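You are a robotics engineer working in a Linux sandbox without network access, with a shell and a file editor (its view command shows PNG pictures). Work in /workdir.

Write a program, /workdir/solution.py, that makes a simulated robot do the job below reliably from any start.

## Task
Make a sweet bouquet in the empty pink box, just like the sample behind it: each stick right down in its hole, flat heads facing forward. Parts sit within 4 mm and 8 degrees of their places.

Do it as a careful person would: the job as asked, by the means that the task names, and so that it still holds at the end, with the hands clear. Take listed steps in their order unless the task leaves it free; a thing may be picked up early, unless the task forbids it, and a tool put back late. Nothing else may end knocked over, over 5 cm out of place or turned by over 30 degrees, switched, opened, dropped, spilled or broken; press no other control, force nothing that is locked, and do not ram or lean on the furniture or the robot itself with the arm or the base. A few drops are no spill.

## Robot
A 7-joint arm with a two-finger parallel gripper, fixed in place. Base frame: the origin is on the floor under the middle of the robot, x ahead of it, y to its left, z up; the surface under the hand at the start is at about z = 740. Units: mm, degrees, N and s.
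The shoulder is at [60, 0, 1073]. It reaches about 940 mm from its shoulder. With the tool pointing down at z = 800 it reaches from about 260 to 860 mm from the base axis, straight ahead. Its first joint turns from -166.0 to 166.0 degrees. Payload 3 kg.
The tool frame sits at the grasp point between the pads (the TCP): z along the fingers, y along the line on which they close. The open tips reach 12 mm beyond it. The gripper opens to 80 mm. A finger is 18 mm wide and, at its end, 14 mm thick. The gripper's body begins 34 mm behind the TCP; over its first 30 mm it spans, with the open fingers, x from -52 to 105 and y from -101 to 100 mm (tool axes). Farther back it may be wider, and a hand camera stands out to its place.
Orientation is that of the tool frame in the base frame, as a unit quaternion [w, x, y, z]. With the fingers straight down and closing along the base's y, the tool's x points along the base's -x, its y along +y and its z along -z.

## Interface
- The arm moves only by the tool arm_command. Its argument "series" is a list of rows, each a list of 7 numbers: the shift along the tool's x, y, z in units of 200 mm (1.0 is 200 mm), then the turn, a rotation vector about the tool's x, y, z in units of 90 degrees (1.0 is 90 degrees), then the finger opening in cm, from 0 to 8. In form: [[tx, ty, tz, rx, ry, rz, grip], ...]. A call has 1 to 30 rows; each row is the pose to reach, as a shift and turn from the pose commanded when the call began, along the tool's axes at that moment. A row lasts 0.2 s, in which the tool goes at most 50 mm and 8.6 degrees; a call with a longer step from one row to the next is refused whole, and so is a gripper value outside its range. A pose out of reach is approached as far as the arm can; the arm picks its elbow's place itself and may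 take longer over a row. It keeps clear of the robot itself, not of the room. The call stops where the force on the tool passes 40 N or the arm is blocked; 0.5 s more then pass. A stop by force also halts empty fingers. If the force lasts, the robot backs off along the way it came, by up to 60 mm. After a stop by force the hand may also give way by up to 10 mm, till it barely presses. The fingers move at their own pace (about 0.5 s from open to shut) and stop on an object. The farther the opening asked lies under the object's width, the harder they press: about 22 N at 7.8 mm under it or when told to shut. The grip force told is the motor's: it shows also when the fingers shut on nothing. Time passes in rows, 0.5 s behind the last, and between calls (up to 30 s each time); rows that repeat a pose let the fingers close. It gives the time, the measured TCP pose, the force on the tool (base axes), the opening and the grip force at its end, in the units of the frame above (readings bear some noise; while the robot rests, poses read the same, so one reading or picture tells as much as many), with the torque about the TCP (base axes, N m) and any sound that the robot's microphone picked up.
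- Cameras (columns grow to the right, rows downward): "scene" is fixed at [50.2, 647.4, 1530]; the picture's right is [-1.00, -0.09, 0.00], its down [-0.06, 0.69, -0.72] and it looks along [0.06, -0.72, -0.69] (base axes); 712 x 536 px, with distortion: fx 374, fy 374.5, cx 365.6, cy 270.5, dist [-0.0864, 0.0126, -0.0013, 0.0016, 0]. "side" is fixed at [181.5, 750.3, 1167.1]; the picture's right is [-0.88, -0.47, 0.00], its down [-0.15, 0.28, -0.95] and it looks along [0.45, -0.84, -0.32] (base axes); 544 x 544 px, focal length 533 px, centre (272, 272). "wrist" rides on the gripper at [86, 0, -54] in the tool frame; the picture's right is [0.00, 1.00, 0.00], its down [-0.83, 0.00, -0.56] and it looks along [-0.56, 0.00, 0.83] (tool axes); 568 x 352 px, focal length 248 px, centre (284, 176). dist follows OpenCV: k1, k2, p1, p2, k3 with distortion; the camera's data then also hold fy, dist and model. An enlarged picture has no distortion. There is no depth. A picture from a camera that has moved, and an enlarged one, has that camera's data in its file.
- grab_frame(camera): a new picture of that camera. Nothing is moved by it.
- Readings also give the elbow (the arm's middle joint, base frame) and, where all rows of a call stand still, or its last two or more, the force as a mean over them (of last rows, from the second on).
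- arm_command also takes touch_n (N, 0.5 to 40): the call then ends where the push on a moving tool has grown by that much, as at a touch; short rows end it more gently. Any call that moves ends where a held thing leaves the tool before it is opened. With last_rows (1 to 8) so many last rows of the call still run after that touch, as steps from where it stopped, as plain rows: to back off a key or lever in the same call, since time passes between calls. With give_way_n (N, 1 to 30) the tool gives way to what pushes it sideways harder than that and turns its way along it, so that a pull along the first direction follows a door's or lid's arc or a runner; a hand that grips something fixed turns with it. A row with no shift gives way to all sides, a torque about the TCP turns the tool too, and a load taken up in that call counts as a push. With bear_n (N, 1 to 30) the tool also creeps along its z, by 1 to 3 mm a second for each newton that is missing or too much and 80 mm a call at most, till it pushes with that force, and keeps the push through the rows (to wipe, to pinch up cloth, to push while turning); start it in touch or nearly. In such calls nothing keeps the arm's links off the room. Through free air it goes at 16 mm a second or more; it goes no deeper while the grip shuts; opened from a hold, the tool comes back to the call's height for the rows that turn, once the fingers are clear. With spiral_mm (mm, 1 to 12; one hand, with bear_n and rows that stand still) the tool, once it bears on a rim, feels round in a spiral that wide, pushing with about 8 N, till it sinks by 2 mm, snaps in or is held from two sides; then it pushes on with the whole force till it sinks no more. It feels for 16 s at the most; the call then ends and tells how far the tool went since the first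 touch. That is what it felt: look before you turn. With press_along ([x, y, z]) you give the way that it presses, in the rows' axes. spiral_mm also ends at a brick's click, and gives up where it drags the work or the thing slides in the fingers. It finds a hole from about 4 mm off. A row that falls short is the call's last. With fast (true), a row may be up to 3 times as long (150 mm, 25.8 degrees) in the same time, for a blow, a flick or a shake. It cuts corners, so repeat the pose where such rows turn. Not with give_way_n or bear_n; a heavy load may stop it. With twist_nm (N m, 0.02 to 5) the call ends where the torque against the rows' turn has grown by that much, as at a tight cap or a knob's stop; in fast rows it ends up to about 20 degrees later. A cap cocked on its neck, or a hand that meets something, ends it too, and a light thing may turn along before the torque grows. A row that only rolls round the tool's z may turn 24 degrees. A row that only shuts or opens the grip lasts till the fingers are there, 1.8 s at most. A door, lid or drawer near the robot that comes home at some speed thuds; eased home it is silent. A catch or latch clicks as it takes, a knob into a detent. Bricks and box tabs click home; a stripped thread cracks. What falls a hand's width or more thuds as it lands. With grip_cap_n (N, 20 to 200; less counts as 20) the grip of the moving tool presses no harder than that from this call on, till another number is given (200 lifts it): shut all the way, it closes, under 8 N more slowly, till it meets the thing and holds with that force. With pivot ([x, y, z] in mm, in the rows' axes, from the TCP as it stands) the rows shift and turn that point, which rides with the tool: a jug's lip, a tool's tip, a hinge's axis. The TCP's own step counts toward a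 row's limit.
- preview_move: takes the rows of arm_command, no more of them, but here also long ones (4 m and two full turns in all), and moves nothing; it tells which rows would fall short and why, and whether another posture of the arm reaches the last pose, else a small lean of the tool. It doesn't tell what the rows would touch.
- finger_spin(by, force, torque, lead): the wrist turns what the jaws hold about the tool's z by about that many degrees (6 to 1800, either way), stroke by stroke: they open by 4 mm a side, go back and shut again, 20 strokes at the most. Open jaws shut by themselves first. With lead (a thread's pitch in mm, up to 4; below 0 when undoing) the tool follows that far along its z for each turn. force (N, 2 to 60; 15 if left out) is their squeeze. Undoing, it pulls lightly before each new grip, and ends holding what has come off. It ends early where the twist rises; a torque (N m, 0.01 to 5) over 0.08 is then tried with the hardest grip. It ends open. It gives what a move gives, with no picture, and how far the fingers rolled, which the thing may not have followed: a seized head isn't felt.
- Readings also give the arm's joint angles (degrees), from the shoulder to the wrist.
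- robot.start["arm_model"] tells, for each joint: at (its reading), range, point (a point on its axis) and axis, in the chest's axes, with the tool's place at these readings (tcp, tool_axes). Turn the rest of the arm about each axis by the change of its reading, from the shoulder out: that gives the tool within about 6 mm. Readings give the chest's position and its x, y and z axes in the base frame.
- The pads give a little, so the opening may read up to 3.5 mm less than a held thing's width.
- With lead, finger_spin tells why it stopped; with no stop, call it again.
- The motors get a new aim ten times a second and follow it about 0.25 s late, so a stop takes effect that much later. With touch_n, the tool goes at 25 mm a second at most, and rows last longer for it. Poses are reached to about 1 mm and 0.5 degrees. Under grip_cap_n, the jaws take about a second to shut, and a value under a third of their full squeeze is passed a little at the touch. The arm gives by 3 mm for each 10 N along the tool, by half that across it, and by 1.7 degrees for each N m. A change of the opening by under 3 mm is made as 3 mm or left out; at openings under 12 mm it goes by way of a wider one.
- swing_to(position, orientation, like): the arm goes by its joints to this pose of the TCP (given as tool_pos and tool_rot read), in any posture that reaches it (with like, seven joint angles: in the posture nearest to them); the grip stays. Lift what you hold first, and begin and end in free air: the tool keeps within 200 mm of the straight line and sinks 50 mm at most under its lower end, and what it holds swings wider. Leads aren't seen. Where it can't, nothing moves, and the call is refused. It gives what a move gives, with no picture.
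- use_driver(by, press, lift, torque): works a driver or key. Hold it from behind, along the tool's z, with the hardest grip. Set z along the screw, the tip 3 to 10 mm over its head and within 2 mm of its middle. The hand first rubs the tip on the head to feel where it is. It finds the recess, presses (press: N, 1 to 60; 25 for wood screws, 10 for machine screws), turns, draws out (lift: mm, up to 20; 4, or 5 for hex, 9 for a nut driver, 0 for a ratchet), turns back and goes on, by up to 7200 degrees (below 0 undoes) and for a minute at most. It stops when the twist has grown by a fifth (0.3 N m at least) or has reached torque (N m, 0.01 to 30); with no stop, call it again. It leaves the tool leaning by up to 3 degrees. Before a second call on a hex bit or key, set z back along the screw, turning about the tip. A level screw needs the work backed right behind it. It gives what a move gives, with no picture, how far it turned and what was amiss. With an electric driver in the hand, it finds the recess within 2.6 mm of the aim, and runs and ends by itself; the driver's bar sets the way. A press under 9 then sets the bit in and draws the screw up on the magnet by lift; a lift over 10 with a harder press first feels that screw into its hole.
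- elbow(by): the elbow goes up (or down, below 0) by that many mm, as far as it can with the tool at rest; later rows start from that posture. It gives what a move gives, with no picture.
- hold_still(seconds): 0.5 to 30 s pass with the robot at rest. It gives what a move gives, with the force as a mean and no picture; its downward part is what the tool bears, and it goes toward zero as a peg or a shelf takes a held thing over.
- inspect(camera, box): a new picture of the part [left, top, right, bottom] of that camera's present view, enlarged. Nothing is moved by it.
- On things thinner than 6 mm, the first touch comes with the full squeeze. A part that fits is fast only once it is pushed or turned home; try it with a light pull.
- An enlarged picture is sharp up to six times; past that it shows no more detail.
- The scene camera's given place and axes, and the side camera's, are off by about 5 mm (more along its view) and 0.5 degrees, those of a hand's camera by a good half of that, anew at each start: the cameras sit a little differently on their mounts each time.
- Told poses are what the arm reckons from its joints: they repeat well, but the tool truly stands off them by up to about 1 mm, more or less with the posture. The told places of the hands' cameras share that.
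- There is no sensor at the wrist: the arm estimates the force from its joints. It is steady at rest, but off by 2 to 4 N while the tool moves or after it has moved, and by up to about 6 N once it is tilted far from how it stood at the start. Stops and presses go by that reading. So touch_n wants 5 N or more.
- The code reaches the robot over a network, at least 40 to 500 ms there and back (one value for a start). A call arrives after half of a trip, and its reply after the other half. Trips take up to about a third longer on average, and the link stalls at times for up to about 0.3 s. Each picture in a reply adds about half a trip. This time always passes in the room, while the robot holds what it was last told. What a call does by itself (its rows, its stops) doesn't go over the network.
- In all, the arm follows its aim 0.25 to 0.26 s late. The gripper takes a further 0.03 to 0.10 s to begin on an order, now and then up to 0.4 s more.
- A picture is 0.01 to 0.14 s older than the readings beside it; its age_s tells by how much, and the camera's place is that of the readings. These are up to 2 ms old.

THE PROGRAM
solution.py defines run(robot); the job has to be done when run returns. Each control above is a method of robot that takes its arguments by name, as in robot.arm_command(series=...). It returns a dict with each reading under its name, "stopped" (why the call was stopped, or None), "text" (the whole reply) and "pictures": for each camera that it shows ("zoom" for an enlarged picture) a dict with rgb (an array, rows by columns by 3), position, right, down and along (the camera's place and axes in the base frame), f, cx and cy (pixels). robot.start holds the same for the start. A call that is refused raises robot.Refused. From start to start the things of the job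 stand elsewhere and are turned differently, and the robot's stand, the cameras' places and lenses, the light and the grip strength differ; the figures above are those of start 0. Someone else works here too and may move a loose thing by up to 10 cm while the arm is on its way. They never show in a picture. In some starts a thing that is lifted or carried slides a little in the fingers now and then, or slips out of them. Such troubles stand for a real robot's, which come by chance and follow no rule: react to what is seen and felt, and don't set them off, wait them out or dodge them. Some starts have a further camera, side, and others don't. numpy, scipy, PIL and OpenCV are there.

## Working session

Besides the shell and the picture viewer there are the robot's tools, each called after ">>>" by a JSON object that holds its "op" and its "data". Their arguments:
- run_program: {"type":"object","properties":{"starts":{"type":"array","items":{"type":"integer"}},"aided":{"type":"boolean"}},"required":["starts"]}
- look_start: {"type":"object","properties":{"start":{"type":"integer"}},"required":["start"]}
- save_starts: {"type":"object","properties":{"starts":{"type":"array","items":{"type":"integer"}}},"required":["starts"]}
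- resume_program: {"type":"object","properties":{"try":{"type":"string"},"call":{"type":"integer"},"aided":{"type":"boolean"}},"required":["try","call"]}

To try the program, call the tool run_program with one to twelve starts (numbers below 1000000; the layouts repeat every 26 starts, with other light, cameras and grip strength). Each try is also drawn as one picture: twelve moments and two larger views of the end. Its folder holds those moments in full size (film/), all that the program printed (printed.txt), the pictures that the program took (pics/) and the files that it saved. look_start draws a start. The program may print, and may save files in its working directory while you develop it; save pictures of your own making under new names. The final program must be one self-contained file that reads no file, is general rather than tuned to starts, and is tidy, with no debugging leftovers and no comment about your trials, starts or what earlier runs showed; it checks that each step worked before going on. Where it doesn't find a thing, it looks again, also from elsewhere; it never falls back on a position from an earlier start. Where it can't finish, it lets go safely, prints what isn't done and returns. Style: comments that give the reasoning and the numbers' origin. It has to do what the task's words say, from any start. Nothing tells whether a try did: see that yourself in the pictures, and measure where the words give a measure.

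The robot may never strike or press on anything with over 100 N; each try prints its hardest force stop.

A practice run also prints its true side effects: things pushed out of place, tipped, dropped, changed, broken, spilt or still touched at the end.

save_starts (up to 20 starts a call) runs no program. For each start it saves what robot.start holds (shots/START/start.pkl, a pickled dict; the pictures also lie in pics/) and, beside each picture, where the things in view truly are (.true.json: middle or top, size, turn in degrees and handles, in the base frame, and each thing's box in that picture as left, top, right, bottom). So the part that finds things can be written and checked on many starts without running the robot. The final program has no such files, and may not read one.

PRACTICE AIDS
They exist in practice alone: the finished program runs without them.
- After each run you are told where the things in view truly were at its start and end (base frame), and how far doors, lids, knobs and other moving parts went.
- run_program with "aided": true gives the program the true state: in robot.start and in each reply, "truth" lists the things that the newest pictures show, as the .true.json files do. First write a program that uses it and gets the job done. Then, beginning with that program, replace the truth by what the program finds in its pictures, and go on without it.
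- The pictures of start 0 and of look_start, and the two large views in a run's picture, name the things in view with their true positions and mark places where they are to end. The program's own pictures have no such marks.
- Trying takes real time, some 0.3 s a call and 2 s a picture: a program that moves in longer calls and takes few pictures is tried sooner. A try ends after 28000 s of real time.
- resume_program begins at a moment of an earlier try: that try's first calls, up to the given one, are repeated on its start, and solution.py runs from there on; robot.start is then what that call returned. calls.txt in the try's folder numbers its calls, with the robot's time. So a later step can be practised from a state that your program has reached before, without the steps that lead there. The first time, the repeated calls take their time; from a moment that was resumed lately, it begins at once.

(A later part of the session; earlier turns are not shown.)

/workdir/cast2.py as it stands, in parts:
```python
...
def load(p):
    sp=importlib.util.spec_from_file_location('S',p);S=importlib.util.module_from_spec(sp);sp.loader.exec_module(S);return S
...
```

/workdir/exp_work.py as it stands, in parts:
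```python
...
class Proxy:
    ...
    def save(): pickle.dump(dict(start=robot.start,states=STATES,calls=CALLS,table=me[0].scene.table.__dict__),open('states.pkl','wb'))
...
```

View /workdir/runs/080_start237/film.png

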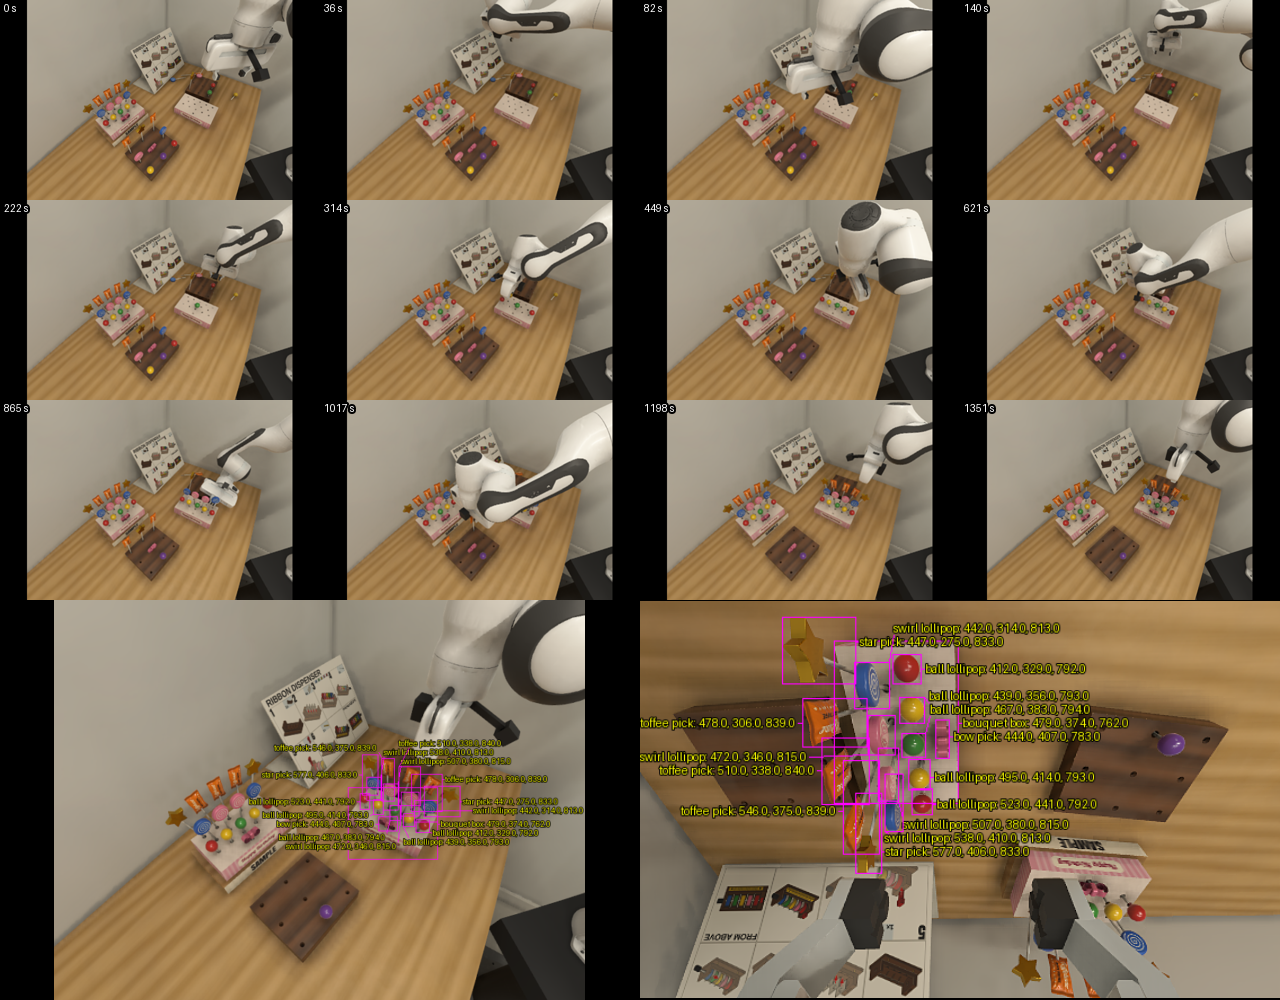

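```bash
cd /workdir && cat > fincheck.py <<'P'
import glob,json,sys,numpy as np
from PIL import Image,ImageDraw
D=sorted(d for p in sys.argv[1:] for d in glob.glob(f'runs/{p}_start*'))
W,H=426,264; M=Image.new('RGB',(4*W,-(-len(D)//4)*H))
for i,d in enumerate(D):
    Z=sorted(glob.glob(d+'/pics/*_zoom.png')); im=Image.open(Z[-2]).convert('RGB').resize((W,H)); ImageDraw.Draw(im).text((4,4),d[-3:],fill=(255,255,255)); M.paste(im,(i%4*W,i//4*H))
    P=[(f,json.load(open(f))) for f in sorted(glob.glob(d+'/pics/*.json')) if 'wrist' in f or 'zoom' in f]
    high=[('wrist' in f and j['position'][2]>1120) for f,j in P]; low=[('wrist' in f and j['position'][2]<1000) for f,j in P]
    first=low.index(True); out=[]
    for k in range(first,len(P)-1):
        if high[k] and high[k+1] and not high[k-1]: out.append(P[k][0].split('/')[-1][:3])
    print(d,len(P),'looked round again at',out)
M.save('v/fin.png')
P
python3 fincheck.py 079 080
```

```text
runs/079_start226 120 looked round again at []
runs/079_start227 165 looked round again at ['353']
runs/079_start228 135 looked round again at ['498']
runs/079_start229 180 looked round again at ['284', '471', '697']
runs/079_start230 143 looked round again at ['552', '587']
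runs/079_start231 163 looked round again at ['254', '447']
runs/080_start232 177 looked round again at ['451']
runs/080_start233 151 looked round again at ['303', '475']
runs/080_start234 142 looked round again at ['262', '345']
runs/080_start235 152 looked round again at []
runs/080_start236 145 looked round again at ['270']
runs/080_start237 131 looked round again at []
```

View /workdir/v/fin.png

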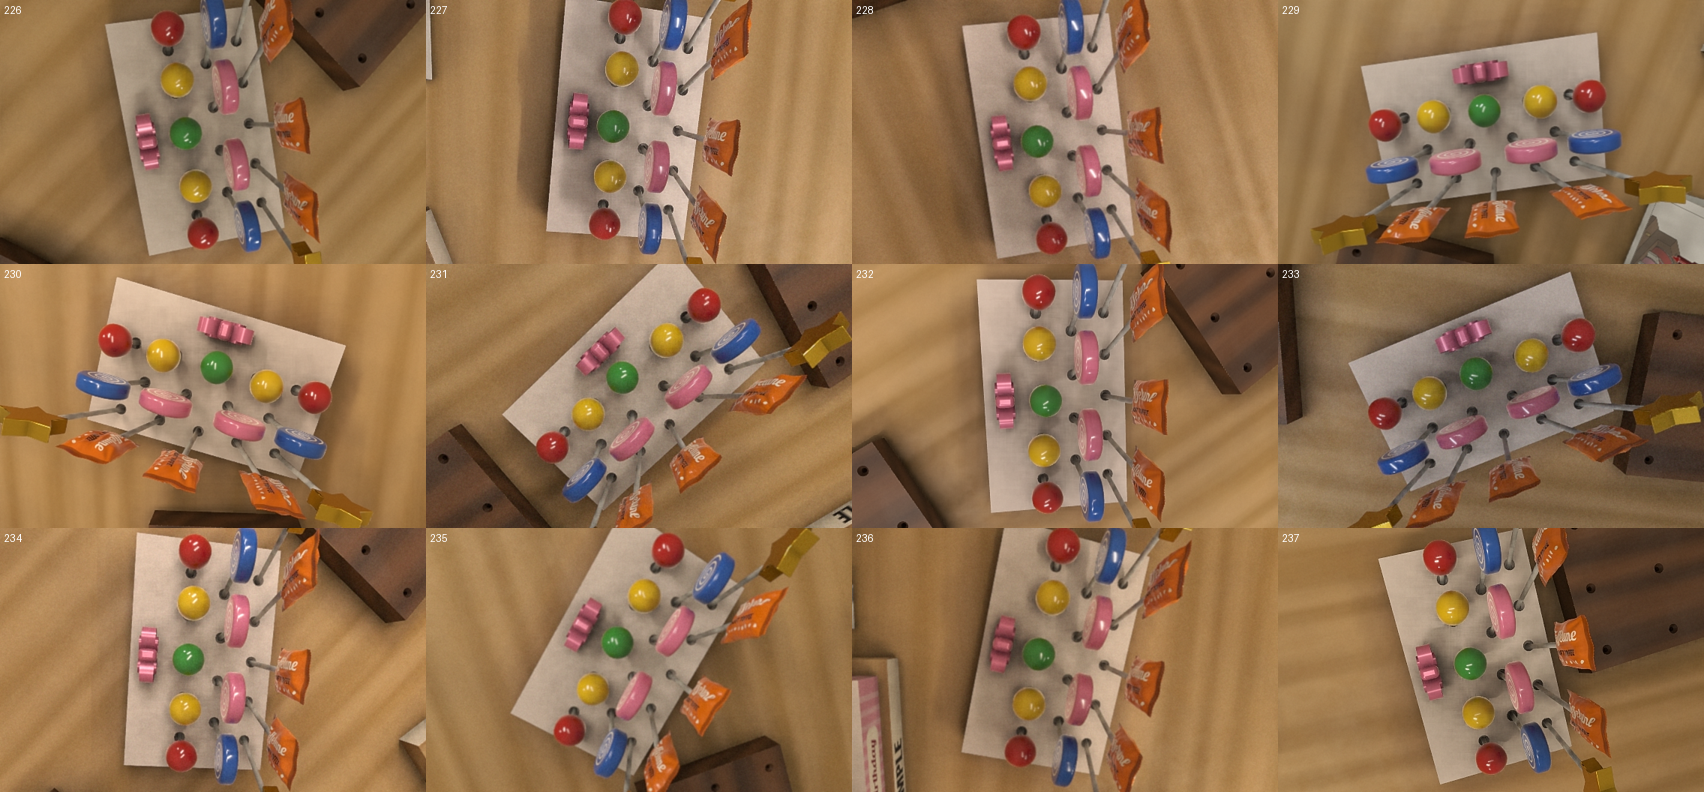

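```bash
cd /workdir; python3 - <<'P'
import glob,json
from PIL import Image,ImageDraw
E={227:[353],228:[498],229:[284,471,697],230:[552,587],231:[254,447],232:[451],233:[303,475],234:[262,345],236:[270]}
L=[(s,k) for s in E for k in E[s]]
W,H=284,176; M=Image.new('RGB',(6*W+20,8*H))
for i,(s,k) in enumerate(L):
    d=glob.glob(f'runs/0[78][90]_start{s}')[0]; P=[f for f in sorted(glob.glob(d+'/pics/*.png'))]
    j=[n for n,f in enumerate(P) if f.split('/')[-1].startswith('%03d'%k)][0]
    e=j
    while 'wrist' in P[e] and json.load(open(P[e][:-4]+'.json'))['position'][2]>1100: e+=1
    for c,n in enumerate((j-1,j+1,e)):
        im=Image.open(P[n]).convert('RGB').resize((W,H)); ImageDraw.Draw(im).text((3,3),f'{s} {P[n].split("/")[-1][:-4]}',fill=(0,255,255)); M.paste(im,((i%2*3+c)*W+i%2*20,i//2*H))
M.save('v/mis.png')
P
```

```text
(no output)
```

View /workdir/v/mis.png

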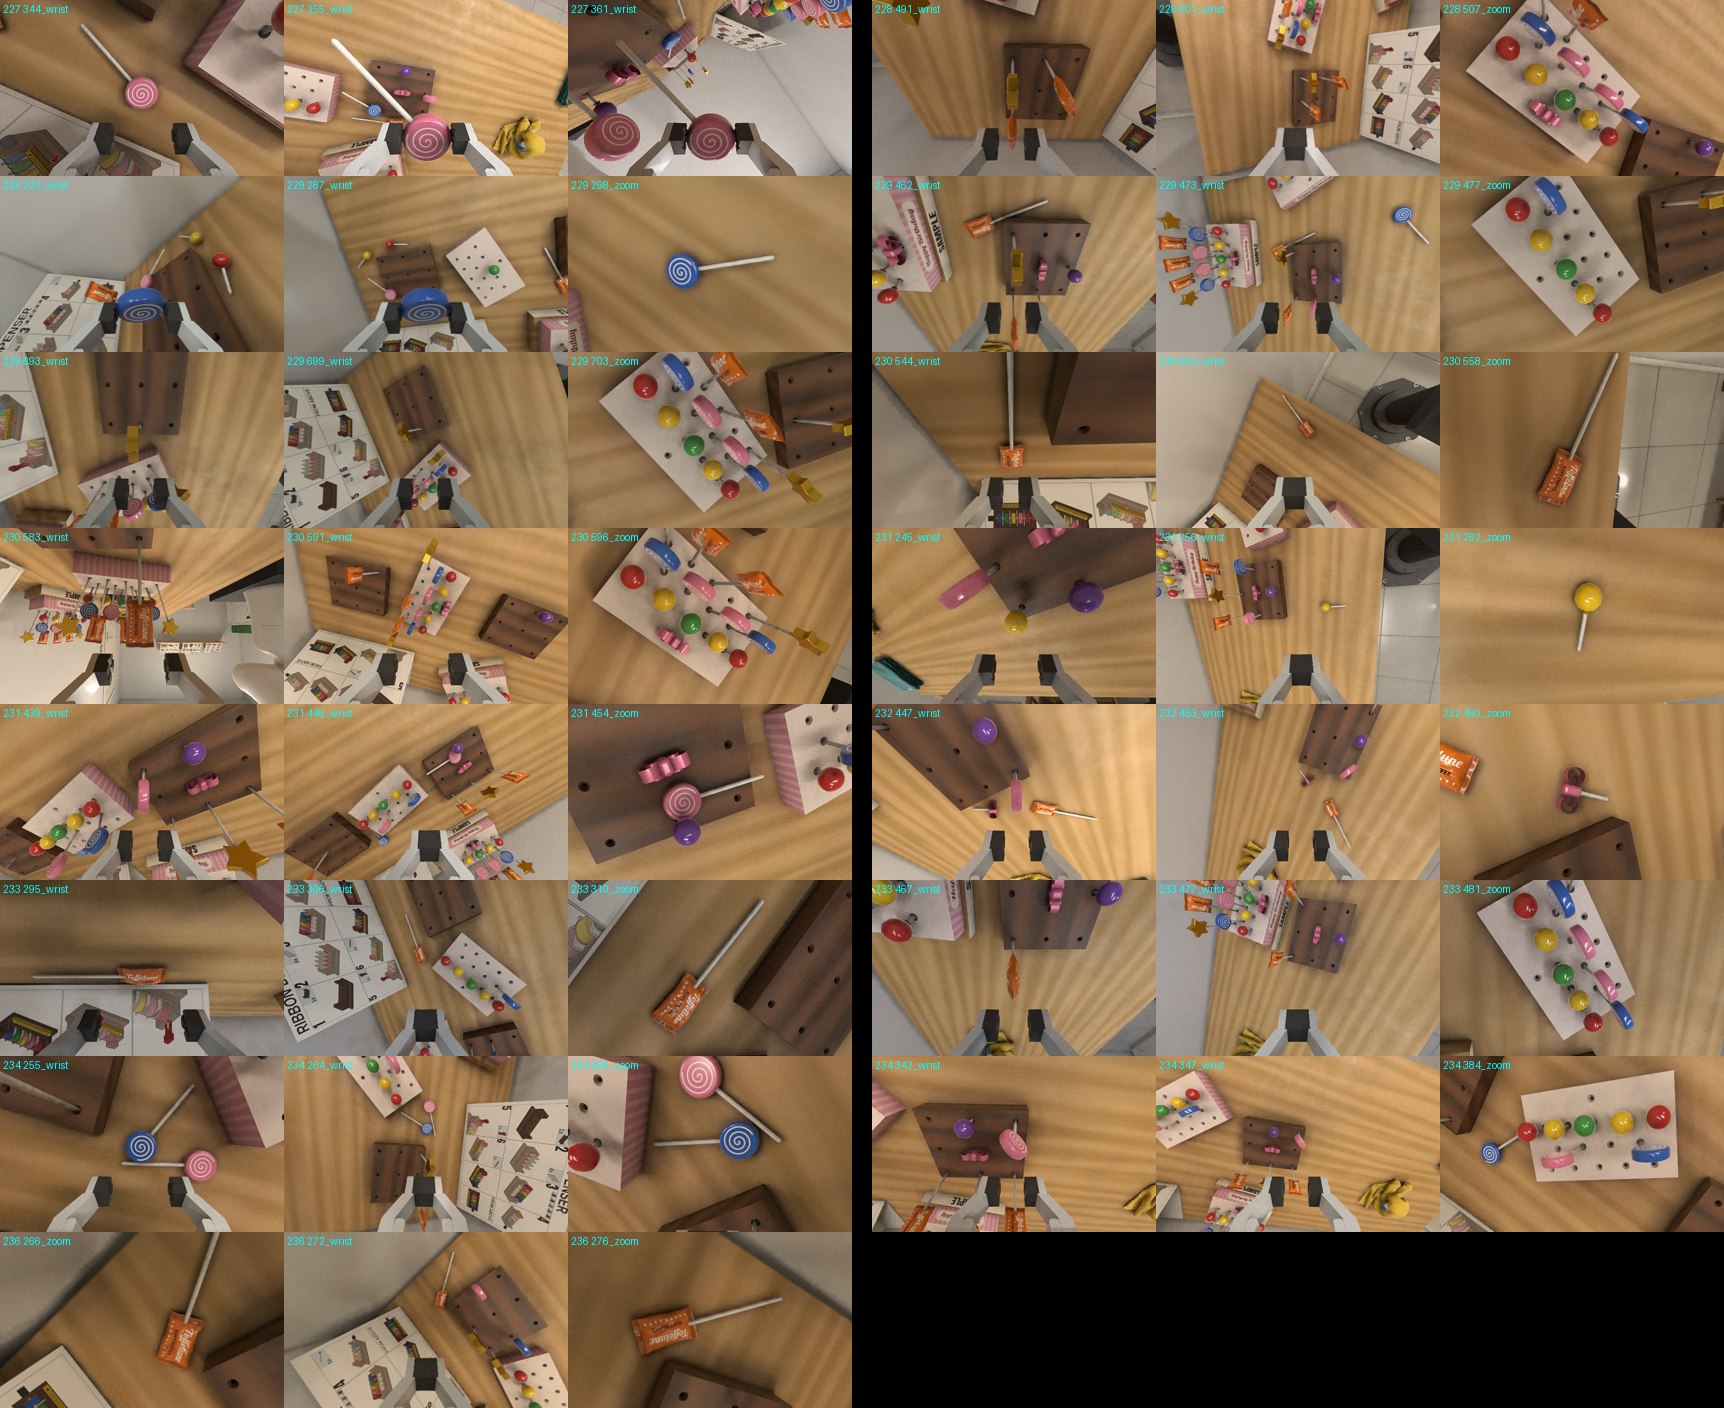

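```bash
cd /workdir; grep -n -i -E "#.*\b(tried|trial|runs?|test(ed|s)?|layouts?|practice|starts?)\b" solution.py; grep -n "print(" solution.py; md5sum solution.py v/final_079.py; awk 'length>135' solution.py | wc -l
```

```text
636:            elif shade == "wood":       # the grain of both woods runs along this line
2830:        print(f"Stopped: {reason}.")
2837:            print(f"While leaving: {reason}.")
2839:        print(f"Not done: the sample's holes {scene.free_holes(scene.sample)} could not be read.")
2841:        print(f"Not done: the {scene.wanted(hole)} for hole {hole} is not in its place.")
2844:        print(f"Not sure: the {sweet} in hole {sweet.hole} may stand too high or turned.")
2846:        print(f"The bouquet is made: {len(scene.pattern)} sweets stand as in the sample.")
3dc2e609c8aee754afce7a7dbac1ae05  solution.py
3dc2e609c8aee754afce7a7dbac1ae05  v/final_079.py
1
```

>>> {"op": "run_program", "data": {"starts": [238,239,240,241,242,243,244]}}

```text
start 238: the program ran to its end; ended at 1282 s after 520 calls; force stops 0; side effects: none; picture: runs/081_start238/film.png
truly, at the start (base frame, mm): bouquet box middle [614.0, 73.0, 762.0], turned 130.0 degrees; ball lollipop middle [542.0, 424.0, 785.0], turned -97.0 degrees; ball lollipop middle [524.0, 277.0, 785.0], turned -97.0 degrees; swirl lollipop middle [602.0, 416.0, 806.0], turned -97.0 degrees; bow pick middle [594.0, 344.0, 774.0], turned -97.0 degrees; swirl lollipop middle [586.0, 270.0, 806.0], turned -97.0 degrees; toffee pick middle [663.0, 408.0, 831.0], turned -97.0 degrees; star pick middle [654.0, 335.0, 828.0], turned -97.0 degrees; toffee pick middle [742.0, 260.0, 747.0], turned -147.0 degrees; ball lollipop middle [542.0, -108.0, 785.0],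 turned -90.0 degrees; ball lollipop middle [542.0, -182.0, 785.0], turned -90.0 degrees; ball lollipop middle [464.0, -147.0, 753.0], turned -117.0 degrees; swirl lollipop middle [684.0, -286.0, 746.0], turned 83.0 degrees; swirl lollipop middle [606.0, -256.0, 806.0], turned -90.0 degrees; star pick middle [666.0, -109.0, 828.0], turned -90.0 degrees; toffee pick middle [791.0, -17.0, 747.0], turned 14.0 degrees
truly, at the end (base frame, mm): bouquet box middle [615.0, 72.0, 762.0], turned 130.0 degrees; ball lollipop middle [601.0, 114.0, 793.0], turned -141.0 degrees; ball lollipop middle [576.0, 143.0, 792.0], turned 117.0 degrees; swirl lollipop middle [587.0, 81.0, 815.0], turned 130.0 degrees; bow pick middle [650.0, 104.0, 783.0], turned -50.0 degrees; swirl lollipop middle [558.0, 114.0, 813.0], turned -49.0 degrees; toffee pick middle [610.0, 5.0, 839.0], turned 131.0 degrees; star pick middle [519.0, 112.0, 833.0], turned -50.0 degrees; toffee pick middle [547.0, 79.0, 839.0], turned 130.0 degrees; ball lollipop middle [626.0, 84.0, 794.0], turned -40.0 degrees; ball lollipop middle [678.0, 23.0, 792.0], turned -7.0 degrees; ball lollipop middle [653.0, 52.0, 793.0], turned 173.0 degrees; swirl lollipop middle [646.0, 10.0, 813.0], turned 130.0 degrees; swirl lollipop middle [618.0, 43.0, 815.0], turned -50.0 degrees; star pick middle [638.0, -29.0, 833.0], turned -50.0 degrees; toffee pick middle [577.0, 45.0, 840.0], turned 130.0 degrees
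The bouquet is made: 15 sweets stand as in the sample.

start 239: the program ran to its end; ended at 1642 s after 661 calls; force stops 0; side effects: none; picture: runs/081_start239/film.png
truly, at the start (base frame, mm): bouquet box middle [494.0, 572.0, 762.0], turned -123.0 degrees; ball lollipop middle [216.0, 731.0, 785.0], turned -48.0 degrees; ball lollipop middle [316.0, 621.0, 785.0], turned -48.0 degrees; swirl lollipop middle [262.0, 771.0, 806.0], turned -48.0 degrees; bow pick middle [311.0, 717.0, 774.0], turned -48.0 degrees; swirl lollipop middle [362.0, 662.0, 806.0], turned -48.0 degrees; toffee pick middle [308.0, 811.0, 831.0], turned -48.0 degrees; star pick middle [357.0, 756.0, 828.0], turned -48.0 degrees; toffee pick middle [406.0, 702.0, 831.0], turned -48.0 degrees; ball lollipop middle [566.0, 342.0, 785.0], turned -45.0 degrees; ball lollipop middle [632.0, 216.0, 753.0], turned -144.0 degrees; ball lollipop middle [734.0, 209.0, 753.0], turned 135.0 degrees; swirl lollipop middle [611.0, 387.0, 806.0], turned -45.0 degrees; swirl lollipop middle [746.0, 452.0, 746.0], turned -23.0 degrees; star pick middle [654.0, 428.0, 828.0], turned -45.0 degrees; toffee pick middle [757.0, 324.0, 831.0], turned -45.0 degrees
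truly, at the end (base frame, mm): bouquet box middle [494.0, 572.0, 762.0], turned -123.0 degrees; ball lollipop middle [503.0, 614.0, 793.0], turned 89.0 degrees; ball lollipop middle [524.0, 647.0, 792.0], turned 22.0 degrees; swirl lollipop middle [520.0, 584.0, 815.0], turned 57.0 degrees; bow pick middle [453.0, 598.0, 783.0], turned -123.0 degrees; swirl lollipop middle [471.0, 506.0, 813.0], turned 57.0 degrees; toffee pick middle [560.0, 587.0, 839.0], turned -123.0 degrees; star pick middle [483.0, 469.0, 833.0], turned -123.0 degrees; toffee pick middle [532.0, 543.0, 840.0], turned -123.0 degrees; ball lollipop middle [480.0, 582.0, 794.0], turned 56.0 degrees; ball lollipop middle [438.0, 514.0, 792.0], turned 66.0 degrees; ball lollipop middle [459.0, 547.0, 793.0], turned -82.0 degrees; swirl lollipop middle [544.0, 620.0, 813.0], turned 57.0 degrees; swirl lollipop middle [495.0, 542.0, 815.0], turned 57.0 degrees; star pick middle [584.0, 623.0, 833.0], turned 57.0 degrees; toffee pick middle [507.0, 505.0, 839.0], turned -123.0 degrees
The bouquet is made: 15 sweets stand as in the sample.

start 240: the program ran to its end; ended at 1169 s after 478 calls; force stops 0; side effects: none; picture: runs/081_start240/film.png
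truly, at the start (base frame, mm): bouquet box middle [484.0, 383.0, 762.0], turned 54.0 degrees; ball lollipop middle [235.0, 641.0, 785.0], turned -45.0 degrees; ball lollipop middle [342.0, 538.0, 785.0], turned -45.0 degrees; swirl lollipop middle [279.0, 684.0, 806.0], turned -45.0 degrees; bow pick middle [332.0, 633.0, 774.0], turned -50.0 degrees; swirl lollipop middle [347.0, 620.0, 806.0], turned 123.0 degrees; toffee pick middle [323.0, 727.0, 831.0], turned -45.0 degrees; star pick middle [375.0, 676.0, 828.0], turned -44.0 degrees; toffee pick middle [427.0, 624.0, 831.0], turned -45.0 degrees; ball lollipop middle [571.0, 243.0, 785.0], turned -49.0 degrees; ball lollipop middle [620.0, 187.0, 785.0], turned -49.0 degrees; ball lollipop middle [763.0, 64.0, 753.0], turned -143.0 degrees; swirl lollipop middle [619.0, 284.0, 806.0], turned -49.0 degrees; swirl lollipop middle [760.0, 291.0, 746.0], turned -137.0 degrees; star pick middle [665.0, 322.0, 828.0], turned -49.0 degrees; toffee pick middle [761.0, 211.0, 831.0], turned -49.0 degrees
truly, at the end (base frame, mm): bouquet box middle [484.0, 383.0, 762.0], turned 54.0 degrees; ball lollipop middle [520.0, 406.0, 793.0], turned -63.0 degrees; ball lollipop middle [543.0, 438.0, 792.0], turned 55.0 degrees; swirl lollipop middle [457.0, 373.0, 815.0], turned 54.0 degrees; bow pick middle [523.0, 356.0, 783.0], turned -127.0 degrees; swirl lollipop middle [431.0, 338.0, 813.0], turned -126.0 degrees; toffee pick middle [475.0, 450.0, 839.0], turned 54.0 degrees; star pick middle [501.0, 486.0, 833.0], turned 53.0 degrees; toffee pick middle [448.0, 414.0, 840.0], turned 54.0 degrees; ball lollipop middle [498.0, 374.0, 794.0], turned 56.0 degrees; ball lollipop middle [450.0, 310.0, 792.0], turned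 -117.0 degrees; ball lollipop middle [472.0, 342.0, 793.0], turned 155.0 degrees; swirl lollipop middle [511.0, 448.0, 813.0], turned -126.0 degrees; swirl lollipop middle [485.0, 412.0, 815.0], turned 54.0 degrees; star pick middle [391.0, 337.0, 833.0], turned -126.0 degrees; toffee pick middle [417.0, 372.0, 839.0], turned -126.0 degrees
The bouquet is made: 15 sweets stand as in the sample.

start 241: the program ran to its end; ended at 1496 s after 579 calls; force stops 0; side effects: none; picture: runs/081_start241/film.png
truly, at the start (base frame, mm): bouquet box middle [433.0, 447.0, 762.0], turned -35.0 degrees; ball lollipop middle [155.0, 665.0, 785.0], turned -43.0 degrees; ball lollipop middle [265.0, 565.0, 785.0], turned -43.0 degrees; swirl lollipop middle [198.0, 710.0, 806.0], turned -43.0 degrees; bow pick middle [252.0, 661.0, 774.0], turned -43.0 degrees; swirl lollipop middle [307.0, 611.0, 806.0], turned -43.0 degrees; toffee pick middle [133.0, 764.0, 747.0], turned 137.0 degrees; star pick middle [294.0, 704.0, 828.0], turned -43.0 degrees; toffee pick middle [380.0, 651.0, 747.0], turned 157.0 degrees; ball lollipop middle [531.0, 307.0, 785.0], turned -45.0 degrees; ball lollipop middle [686.0, 147.0, 753.0], turned -149.0 degrees; ball lollipop middle [600.0, 179.0, 749.0], turned -154.0 degrees; swirl lollipop middle [686.0, 355.0, 800.0], turned -96.0 degrees; swirl lollipop middle [680.0, 247.0, 806.0], turned -45.0 degrees; star pick middle [619.0, 393.0, 828.0], turned -45.0 degrees; toffee pick middle [722.0, 289.0, 831.0], turned -45.0 degrees
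truly, at the end (base frame, mm): bouquet box middle [433.0, 447.0, 762.0], turned -35.0 degrees; ball lollipop middle [457.0, 411.0, 793.0], turned 27.0 degrees; ball lollipop middle [359.0, 479.0, 792.0], turned 136.0 degrees; swirl lollipop middle [462.0, 447.0, 815.0], turned 145.0 degrees; bow pick middle [406.0, 407.0, 783.0], turned 146.0 degrees; swirl lollipop middle [498.0, 422.0, 813.0], turned 145.0 degrees; toffee pick middle [500.0, 458.0, 839.0], turned -34.0 degrees; star pick middle [383.0, 538.0, 833.0], turned -35.0 degrees; toffee pick middle [464.0, 485.0, 840.0], turned -34.0 degrees; ball lollipop middle [424.0, 432.0, 794.0], turned -33.0 degrees; ball lollipop middle [489.0, 389.0, 792.0], turned 135.0 degrees; ball lollipop middle [391.0, 457.0, 793.0], turned 9.0 degrees; swirl lollipop middle [386.0, 499.0, 813.0], turned -34.0 degrees; swirl lollipop middle [422.0, 474.0, 815.0], turned -34.0 degrees; star pick middle [536.0, 433.0, 833.0], turned -35.0 degrees; toffee pick middle [420.0, 514.0, 839.0], turned -35.0 degrees
The bouquet is made: 15 sweets stand as in the sample.

start 242: the program ran to its end; ended at 1558 s after 659 calls; force stops 0; side effects: none; picture: runs/081_start242/film.png
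truly, at the start (base frame, mm): bouquet box middle [493.0, 525.0, 762.0], turned -133.0 degrees; ball lollipop middle [183.0, 694.0, 785.0], turned -43.0 degrees; ball lollipop middle [293.0, 594.0, 785.0], turned -43.0 degrees; swirl lollipop middle [226.0, 739.0, 806.0], turned -43.0 degrees; bow pick middle [280.0, 690.0, 774.0], turned -43.0 degrees; swirl lollipop middle [362.0, 643.0, 782.0], turned -166.0 degrees; toffee pick middle [268.0, 783.0, 831.0], turned -43.0 degrees; star pick middle [322.0, 733.0, 828.0], turned -43.0 degrees; toffee pick middle [457.0, 680.0, 747.0], turned 138.0 degrees; ball lollipop middle [566.0, 342.0, 785.0], turned -45.0 degrees; ball lollipop middle [744.0, 183.0, 753.0], turned -105.0 degrees; ball lollipop middle [671.0, 238.0, 785.0], turned -45.0 degrees; swirl lollipop middle [630.0, 473.0, 746.0], turned 128.0 degrees; swirl lollipop middle [715.0, 283.0, 806.0], turned -45.0 degrees; star pick middle [654.0, 429.0, 828.0], turned -45.0 degrees; toffee pick middle [757.0, 324.0, 831.0], turned -45.0 degrees
truly, at the end (base frame, mm): bouquet box middle [494.0, 525.0, 762.0], turned -133.0 degrees; ball lollipop middle [454.0, 507.0, 793.0], turned -99.0 degrees; ball lollipop middle [429.0, 478.0, 792.0], turned -145.0 degrees; swirl lollipop middle [489.0, 497.0, 815.0], turned -133.0 degrees; bow pick middle [459.0, 557.0, 783.0], turned 47.0 degrees; swirl lollipop middle [552.0, 563.0, 813.0], turned -133.0 degrees; toffee pick middle [526.0, 490.0, 840.0], turned -133.0 degrees; star pick middle [592.0, 560.0, 833.0], turned -133.0 degrees; toffee pick middle [495.0, 457.0, 839.0], turned 47.0 degrees; ball lollipop middle [482.0, 535.0, 794.0], turned 51.0 degrees; ball lollipop middle [537.0, 593.0,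 792.0], turned -97.0 degrees; ball lollipop middle [511.0, 565.0, 793.0], turned -8.0 degrees; swirl lollipop middle [459.0, 464.0, 813.0], turned -133.0 degrees; swirl lollipop middle [523.0, 531.0, 815.0], turned 47.0 degrees; star pick middle [465.0, 425.0, 833.0], turned 47.0 degrees; toffee pick middle [561.0, 529.0, 839.0], turned 47.0 degrees
The bouquet is made: 15 sweets stand as in the sample.

start 243: the program ran to its end; ended at 1498 s after 603 calls; force stops 0; side effects: none; picture: runs/081_start243/film.png
truly, at the start (base frame, mm): bouquet box middle [591.0, 391.0, 762.0], turned 83.0 degrees; ball lollipop middle [306.0, 636.0, 785.0], turned -50.0 degrees; ball lollipop middle [403.0, 523.0, 785.0], turned -50.0 degrees; swirl lollipop middle [354.0, 675.0, 806.0], turned -50.0 degrees; bow pick middle [402.0, 619.0, 774.0], turned -50.0 degrees; swirl lollipop middle [515.0, 611.0, 782.0], turned -107.0 degrees; toffee pick middle [402.0, 714.0, 831.0], turned -50.0 degrees; star pick middle [449.0, 657.0, 828.0], turned -50.0 degrees; toffee pick middle [587.0, 569.0, 747.0], turned 84.0 degrees; ball lollipop middle [656.0, 216.0, 785.0], turned -42.0 degrees; ball lollipop middle [710.0, 166.0, 785.0], turned -42.0 degrees; ball lollipop middle [765.0, 117.0, 785.0], turned -42.0 degrees; swirl lollipop middle [834.0, 296.0, 746.0], turned 63.0 degrees; swirl lollipop middle [807.0, 162.0, 806.0], turned -42.0 degrees; star pick middle [740.0, 306.0, 828.0], turned -42.0 degrees; toffee pick middle [850.0, 342.0, 747.0], turned 80.0 degrees
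truly, at the end (base frame, mm): bouquet box middle [591.0, 391.0, 762.0], turned 83.0 degrees; ball lollipop middle [612.0, 429.0, 793.0], turned -155.0 degrees; ball lollipop middle [617.0, 467.0, 792.0], turned -95.0 degrees; swirl lollipop middle [573.0, 369.0, 815.0], turned -97.0 degrees; bow pick middle [639.0, 386.0, 783.0], turned -97.0 degrees; swirl lollipop middle [568.0, 325.0, 813.0], turned 84.0 degrees; toffee pick middle [539.0, 348.0, 839.0], turned -97.0 degrees; star pick middle [534.0, 305.0, 833.0], turned -97.0 degrees; toffee pick middle [551.0, 445.0, 839.0], turned 83.0 degrees; ball lollipop middle [607.0, 390.0, 794.0], turned -103.0 degrees; ball lollipop middle [598.0, 311.0, 792.0], turned -95.0 degrees; ball lollipop middle [603.0, 349.0, 793.0], turned 56.0 degrees; swirl lollipop middle [584.0, 460.0, 813.0], turned -97.0 degrees; swirl lollipop middle [578.0, 417.0, 815.0], turned 83.0 degrees; star pick middle [556.0, 488.0, 833.0], turned -97.0 degrees; toffee pick middle [545.0, 400.0, 840.0], turned -97.0 degrees
The bouquet is made: 15 sweets stand as in the sample.

start 244: the program ran to its end; ended at 1226 s after 524 calls; force stops 0; side effects: none; picture: runs/081_start244/film.png
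truly, at the start (base frame, mm): bouquet box middle [563.0, -26.0, 762.0], turned -137.0 degrees; ball lollipop middle [518.0, 308.0, 785.0], turned -88.0 degrees; ball lollipop middle [524.0, 160.0, 785.0], turned -88.0 degrees; swirl lollipop middle [579.0, 309.0, 806.0], turned -88.0 degrees; bow pick middle [582.0, 236.0, 774.0], turned -88.0 degrees; swirl lollipop middle [586.0, 162.0, 806.0], turned -88.0 degrees; toffee pick middle [640.0, 311.0, 831.0], turned -88.0 degrees; star pick middle [643.0, 237.0, 828.0], turned -88.0 degrees; toffee pick middle [645.0, 165.0, 831.0], turned -88.0 degrees; ball lollipop middle [542.0, -208.0, 785.0], turned -90.0 degrees; ball lollipop middle [542.0, -282.0, 785.0], turned -90.0 degrees; ball lollipop middle [504.0, -407.0, 753.0], turned 5.0 degrees; swirl lollipop middle [588.0, -185.0, 800.0], turned -63.0 degrees; swirl lollipop middle [606.0, -356.0, 806.0], turned -90.0 degrees; star pick middle [666.0, -209.0, 828.0], turned -90.0 degrees; toffee pick middle [665.0, -356.0, 831.0], turned -90.0 degrees
truly, at the end (base frame, mm): bouquet box middle [563.0, -26.0, 762.0], turned -137.0 degrees; ball lollipop middle [582.0, 13.0, 793.0], turned 166.0 degrees; ball lollipop middle [495.0, -68.0, 792.0], turned -50.0 degrees; swirl lollipop middle [557.0, -55.0, 815.0], turned 43.0 degrees; bow pick middle [531.0, 8.0, 783.0], turned 43.0 degrees; swirl lollipop middle [624.0, 8.0, 813.0], turned -137.0 degrees; toffee pick middle [560.0, -94.0, 839.0], turned -137.0 degrees; star pick middle [528.0, -124.0, 833.0], turned -137.0 degrees; toffee pick middle [592.0, -63.0, 840.0], turned 43.0 degrees; ball lollipop middle [551.0, -14.0, 794.0], turned 77.0 degrees; ball lollipop middle [611.0, 39.0, 792.0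], turned 24.0 degrees; ball lollipop middle [523.0, -42.0, 793.0], turned -96.0 degrees; swirl lollipop middle [525.0, -85.0, 813.0], turned -137.0 degrees; swirl lollipop middle [593.0, -22.0, 815.0], turned 43.0 degrees; star pick middle [663.0, 2.0, 833.0], turned -137.0 degrees; toffee pick middle [631.0, -28.0, 839.0], turned -137.0 degrees
The bouquet is made: 15 sweets stand as in the sample.
```

```bash
cd /workdir && cat >> v/ends.txt <<'E'
238|615 72 130|b 601 114 793|b 576 143 792|s 587 81 815 130|w 650 104 783 -50|s 558 114 813 -49|t 610 5 839 131|r 519 112 833 -50|t 547 79 839 130|b 626 84 794|b 678 23 792|b 653 52 793|s 646 10 813 130|s 618 43 815 -50|r 638 -29 833 -50|t 577 45 840 130
239|494 572 -123|b 503 614 793|b 524 647 792|s 520 584 815 57|w 453 598 783 -123|s 471 506 813 57|t 560 587 839 -123|r 483 469 833 -123|t 532 543 840 -123|b 480 582 794|b 438 514 792|b 459 547 793|s 544 620 813 57|s 495 542 815 57|r 584 623 833 57|t 507 505 839 -123
240|484 383 54|b 520 406 793|b 543 438 792|s 457 373 815 54|w 523 356 783 -127|s 431 338 813 -126|t 475 450 839 54|r 501 486 833 53|t 448 414 840 54|b 498 374 794|b 450 310 792|b 472 342 793|s 511 448 813 -126|s 485 412 815 54|r 391 337 833 -126|t 417 372 839 -126
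241|433 447 -35|b 457 411 793|b 359 479 792|s 462 447 815 145|w 406 407 783 146|s 498 422 813 145|t 500 458 839 -34|r 383 538 833 -35|t 464 485 840 -34|b 424 432 794|b 489 389 792|b 391 457 793|s 386 499 813 -34|s 422 474 815 -34|r 536 433 833 -35|t 420 514 839 -35
242|494 525 -133|b 454 507 793|b 429 478 792|s 489 497 815 -133|w 459 557 783 47|s 552 563 813 -133|t 526 490 840 -133|r 592 560 833 -133|t 495 457 839 47|b 482 535 794|b 537 593 792|b 511 565 793|s 459 464 813 -133|s 523 531 815 47|r 465 425 833 47|t 561 529 839 47
243|591 391 83|b 612 429 793|b 617 467 792|s 573 369 815 -97|w 639 386 783 -97|s 568 325 813 84|t 539 348 839 -97|r 534 305 833 -97|t 551 445 839 83|b 607 390 794|b 598 311 792|b 603 349 793|s 584 460 813 -97|s 578 417 815 83|r 556 488 833 -97|t 545 400 840 -97
244|563 -26 -137|b 582 13 793|b 495 -68 792|s 557 -55 815 43|w 531 8 783 43|s 624 8 813 -137|t 560 -94 839 -137|r 528 -124 833 -137|t 592 -63 840 43|b 551 -14 794|b 611 39 792|b 523 -42 793|s 525 -85 813 -137|s 593 -22 815 43|r 663 2 833 -137|t 631 -28 839 -137
E
python3 chk.py 238 239 240 241 242 243 244
```

```text
238 15 parts; worst 3.8 (hole 12) refined 3.4 (hole 12) h12 [ 3.4 -0.7  0. ], next 2.6; z -1.8..0.5; turn 1 OK
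239 15 parts; worst 3.7 (hole 12) refined 3.5 (hole 12) h12 [3.5 0.3 0. ], next 2.7; z -1.8..0.5; turn 0 OK
240 15 parts; worst 3.9 (hole 12) refined 3.5 (hole 12) h12 [ 3.5 -0.1  0. ], next 2.5; z -1.8..0.5; turn 1 OK
241 15 parts; worst 4.1 (hole 12) refined 4.4 (hole 12) h12 [4.  1.7 0. ], next 2.7; z -1.8..0.5; turn 1 CHECK
242 15 parts; worst 3.8 (hole 12) refined 3.5 (hole 12) h12 [3.5 0.  0. ], next 2.8; z -1.8..0.5; turn 0 OK
243 15 parts; worst 3.3 (hole 12) refined 3.5 (hole 12) h12 [3.5 0.3 0. ], next 2.6; z -1.8..0.5; turn 1 OK
244 15 parts; worst 4.0 (hole 12) refined 4.1 (hole 12) h12 [ 4.  -0.9  0. ], next 2.7; z -1.8..0.5; turn 0 CHECK
```

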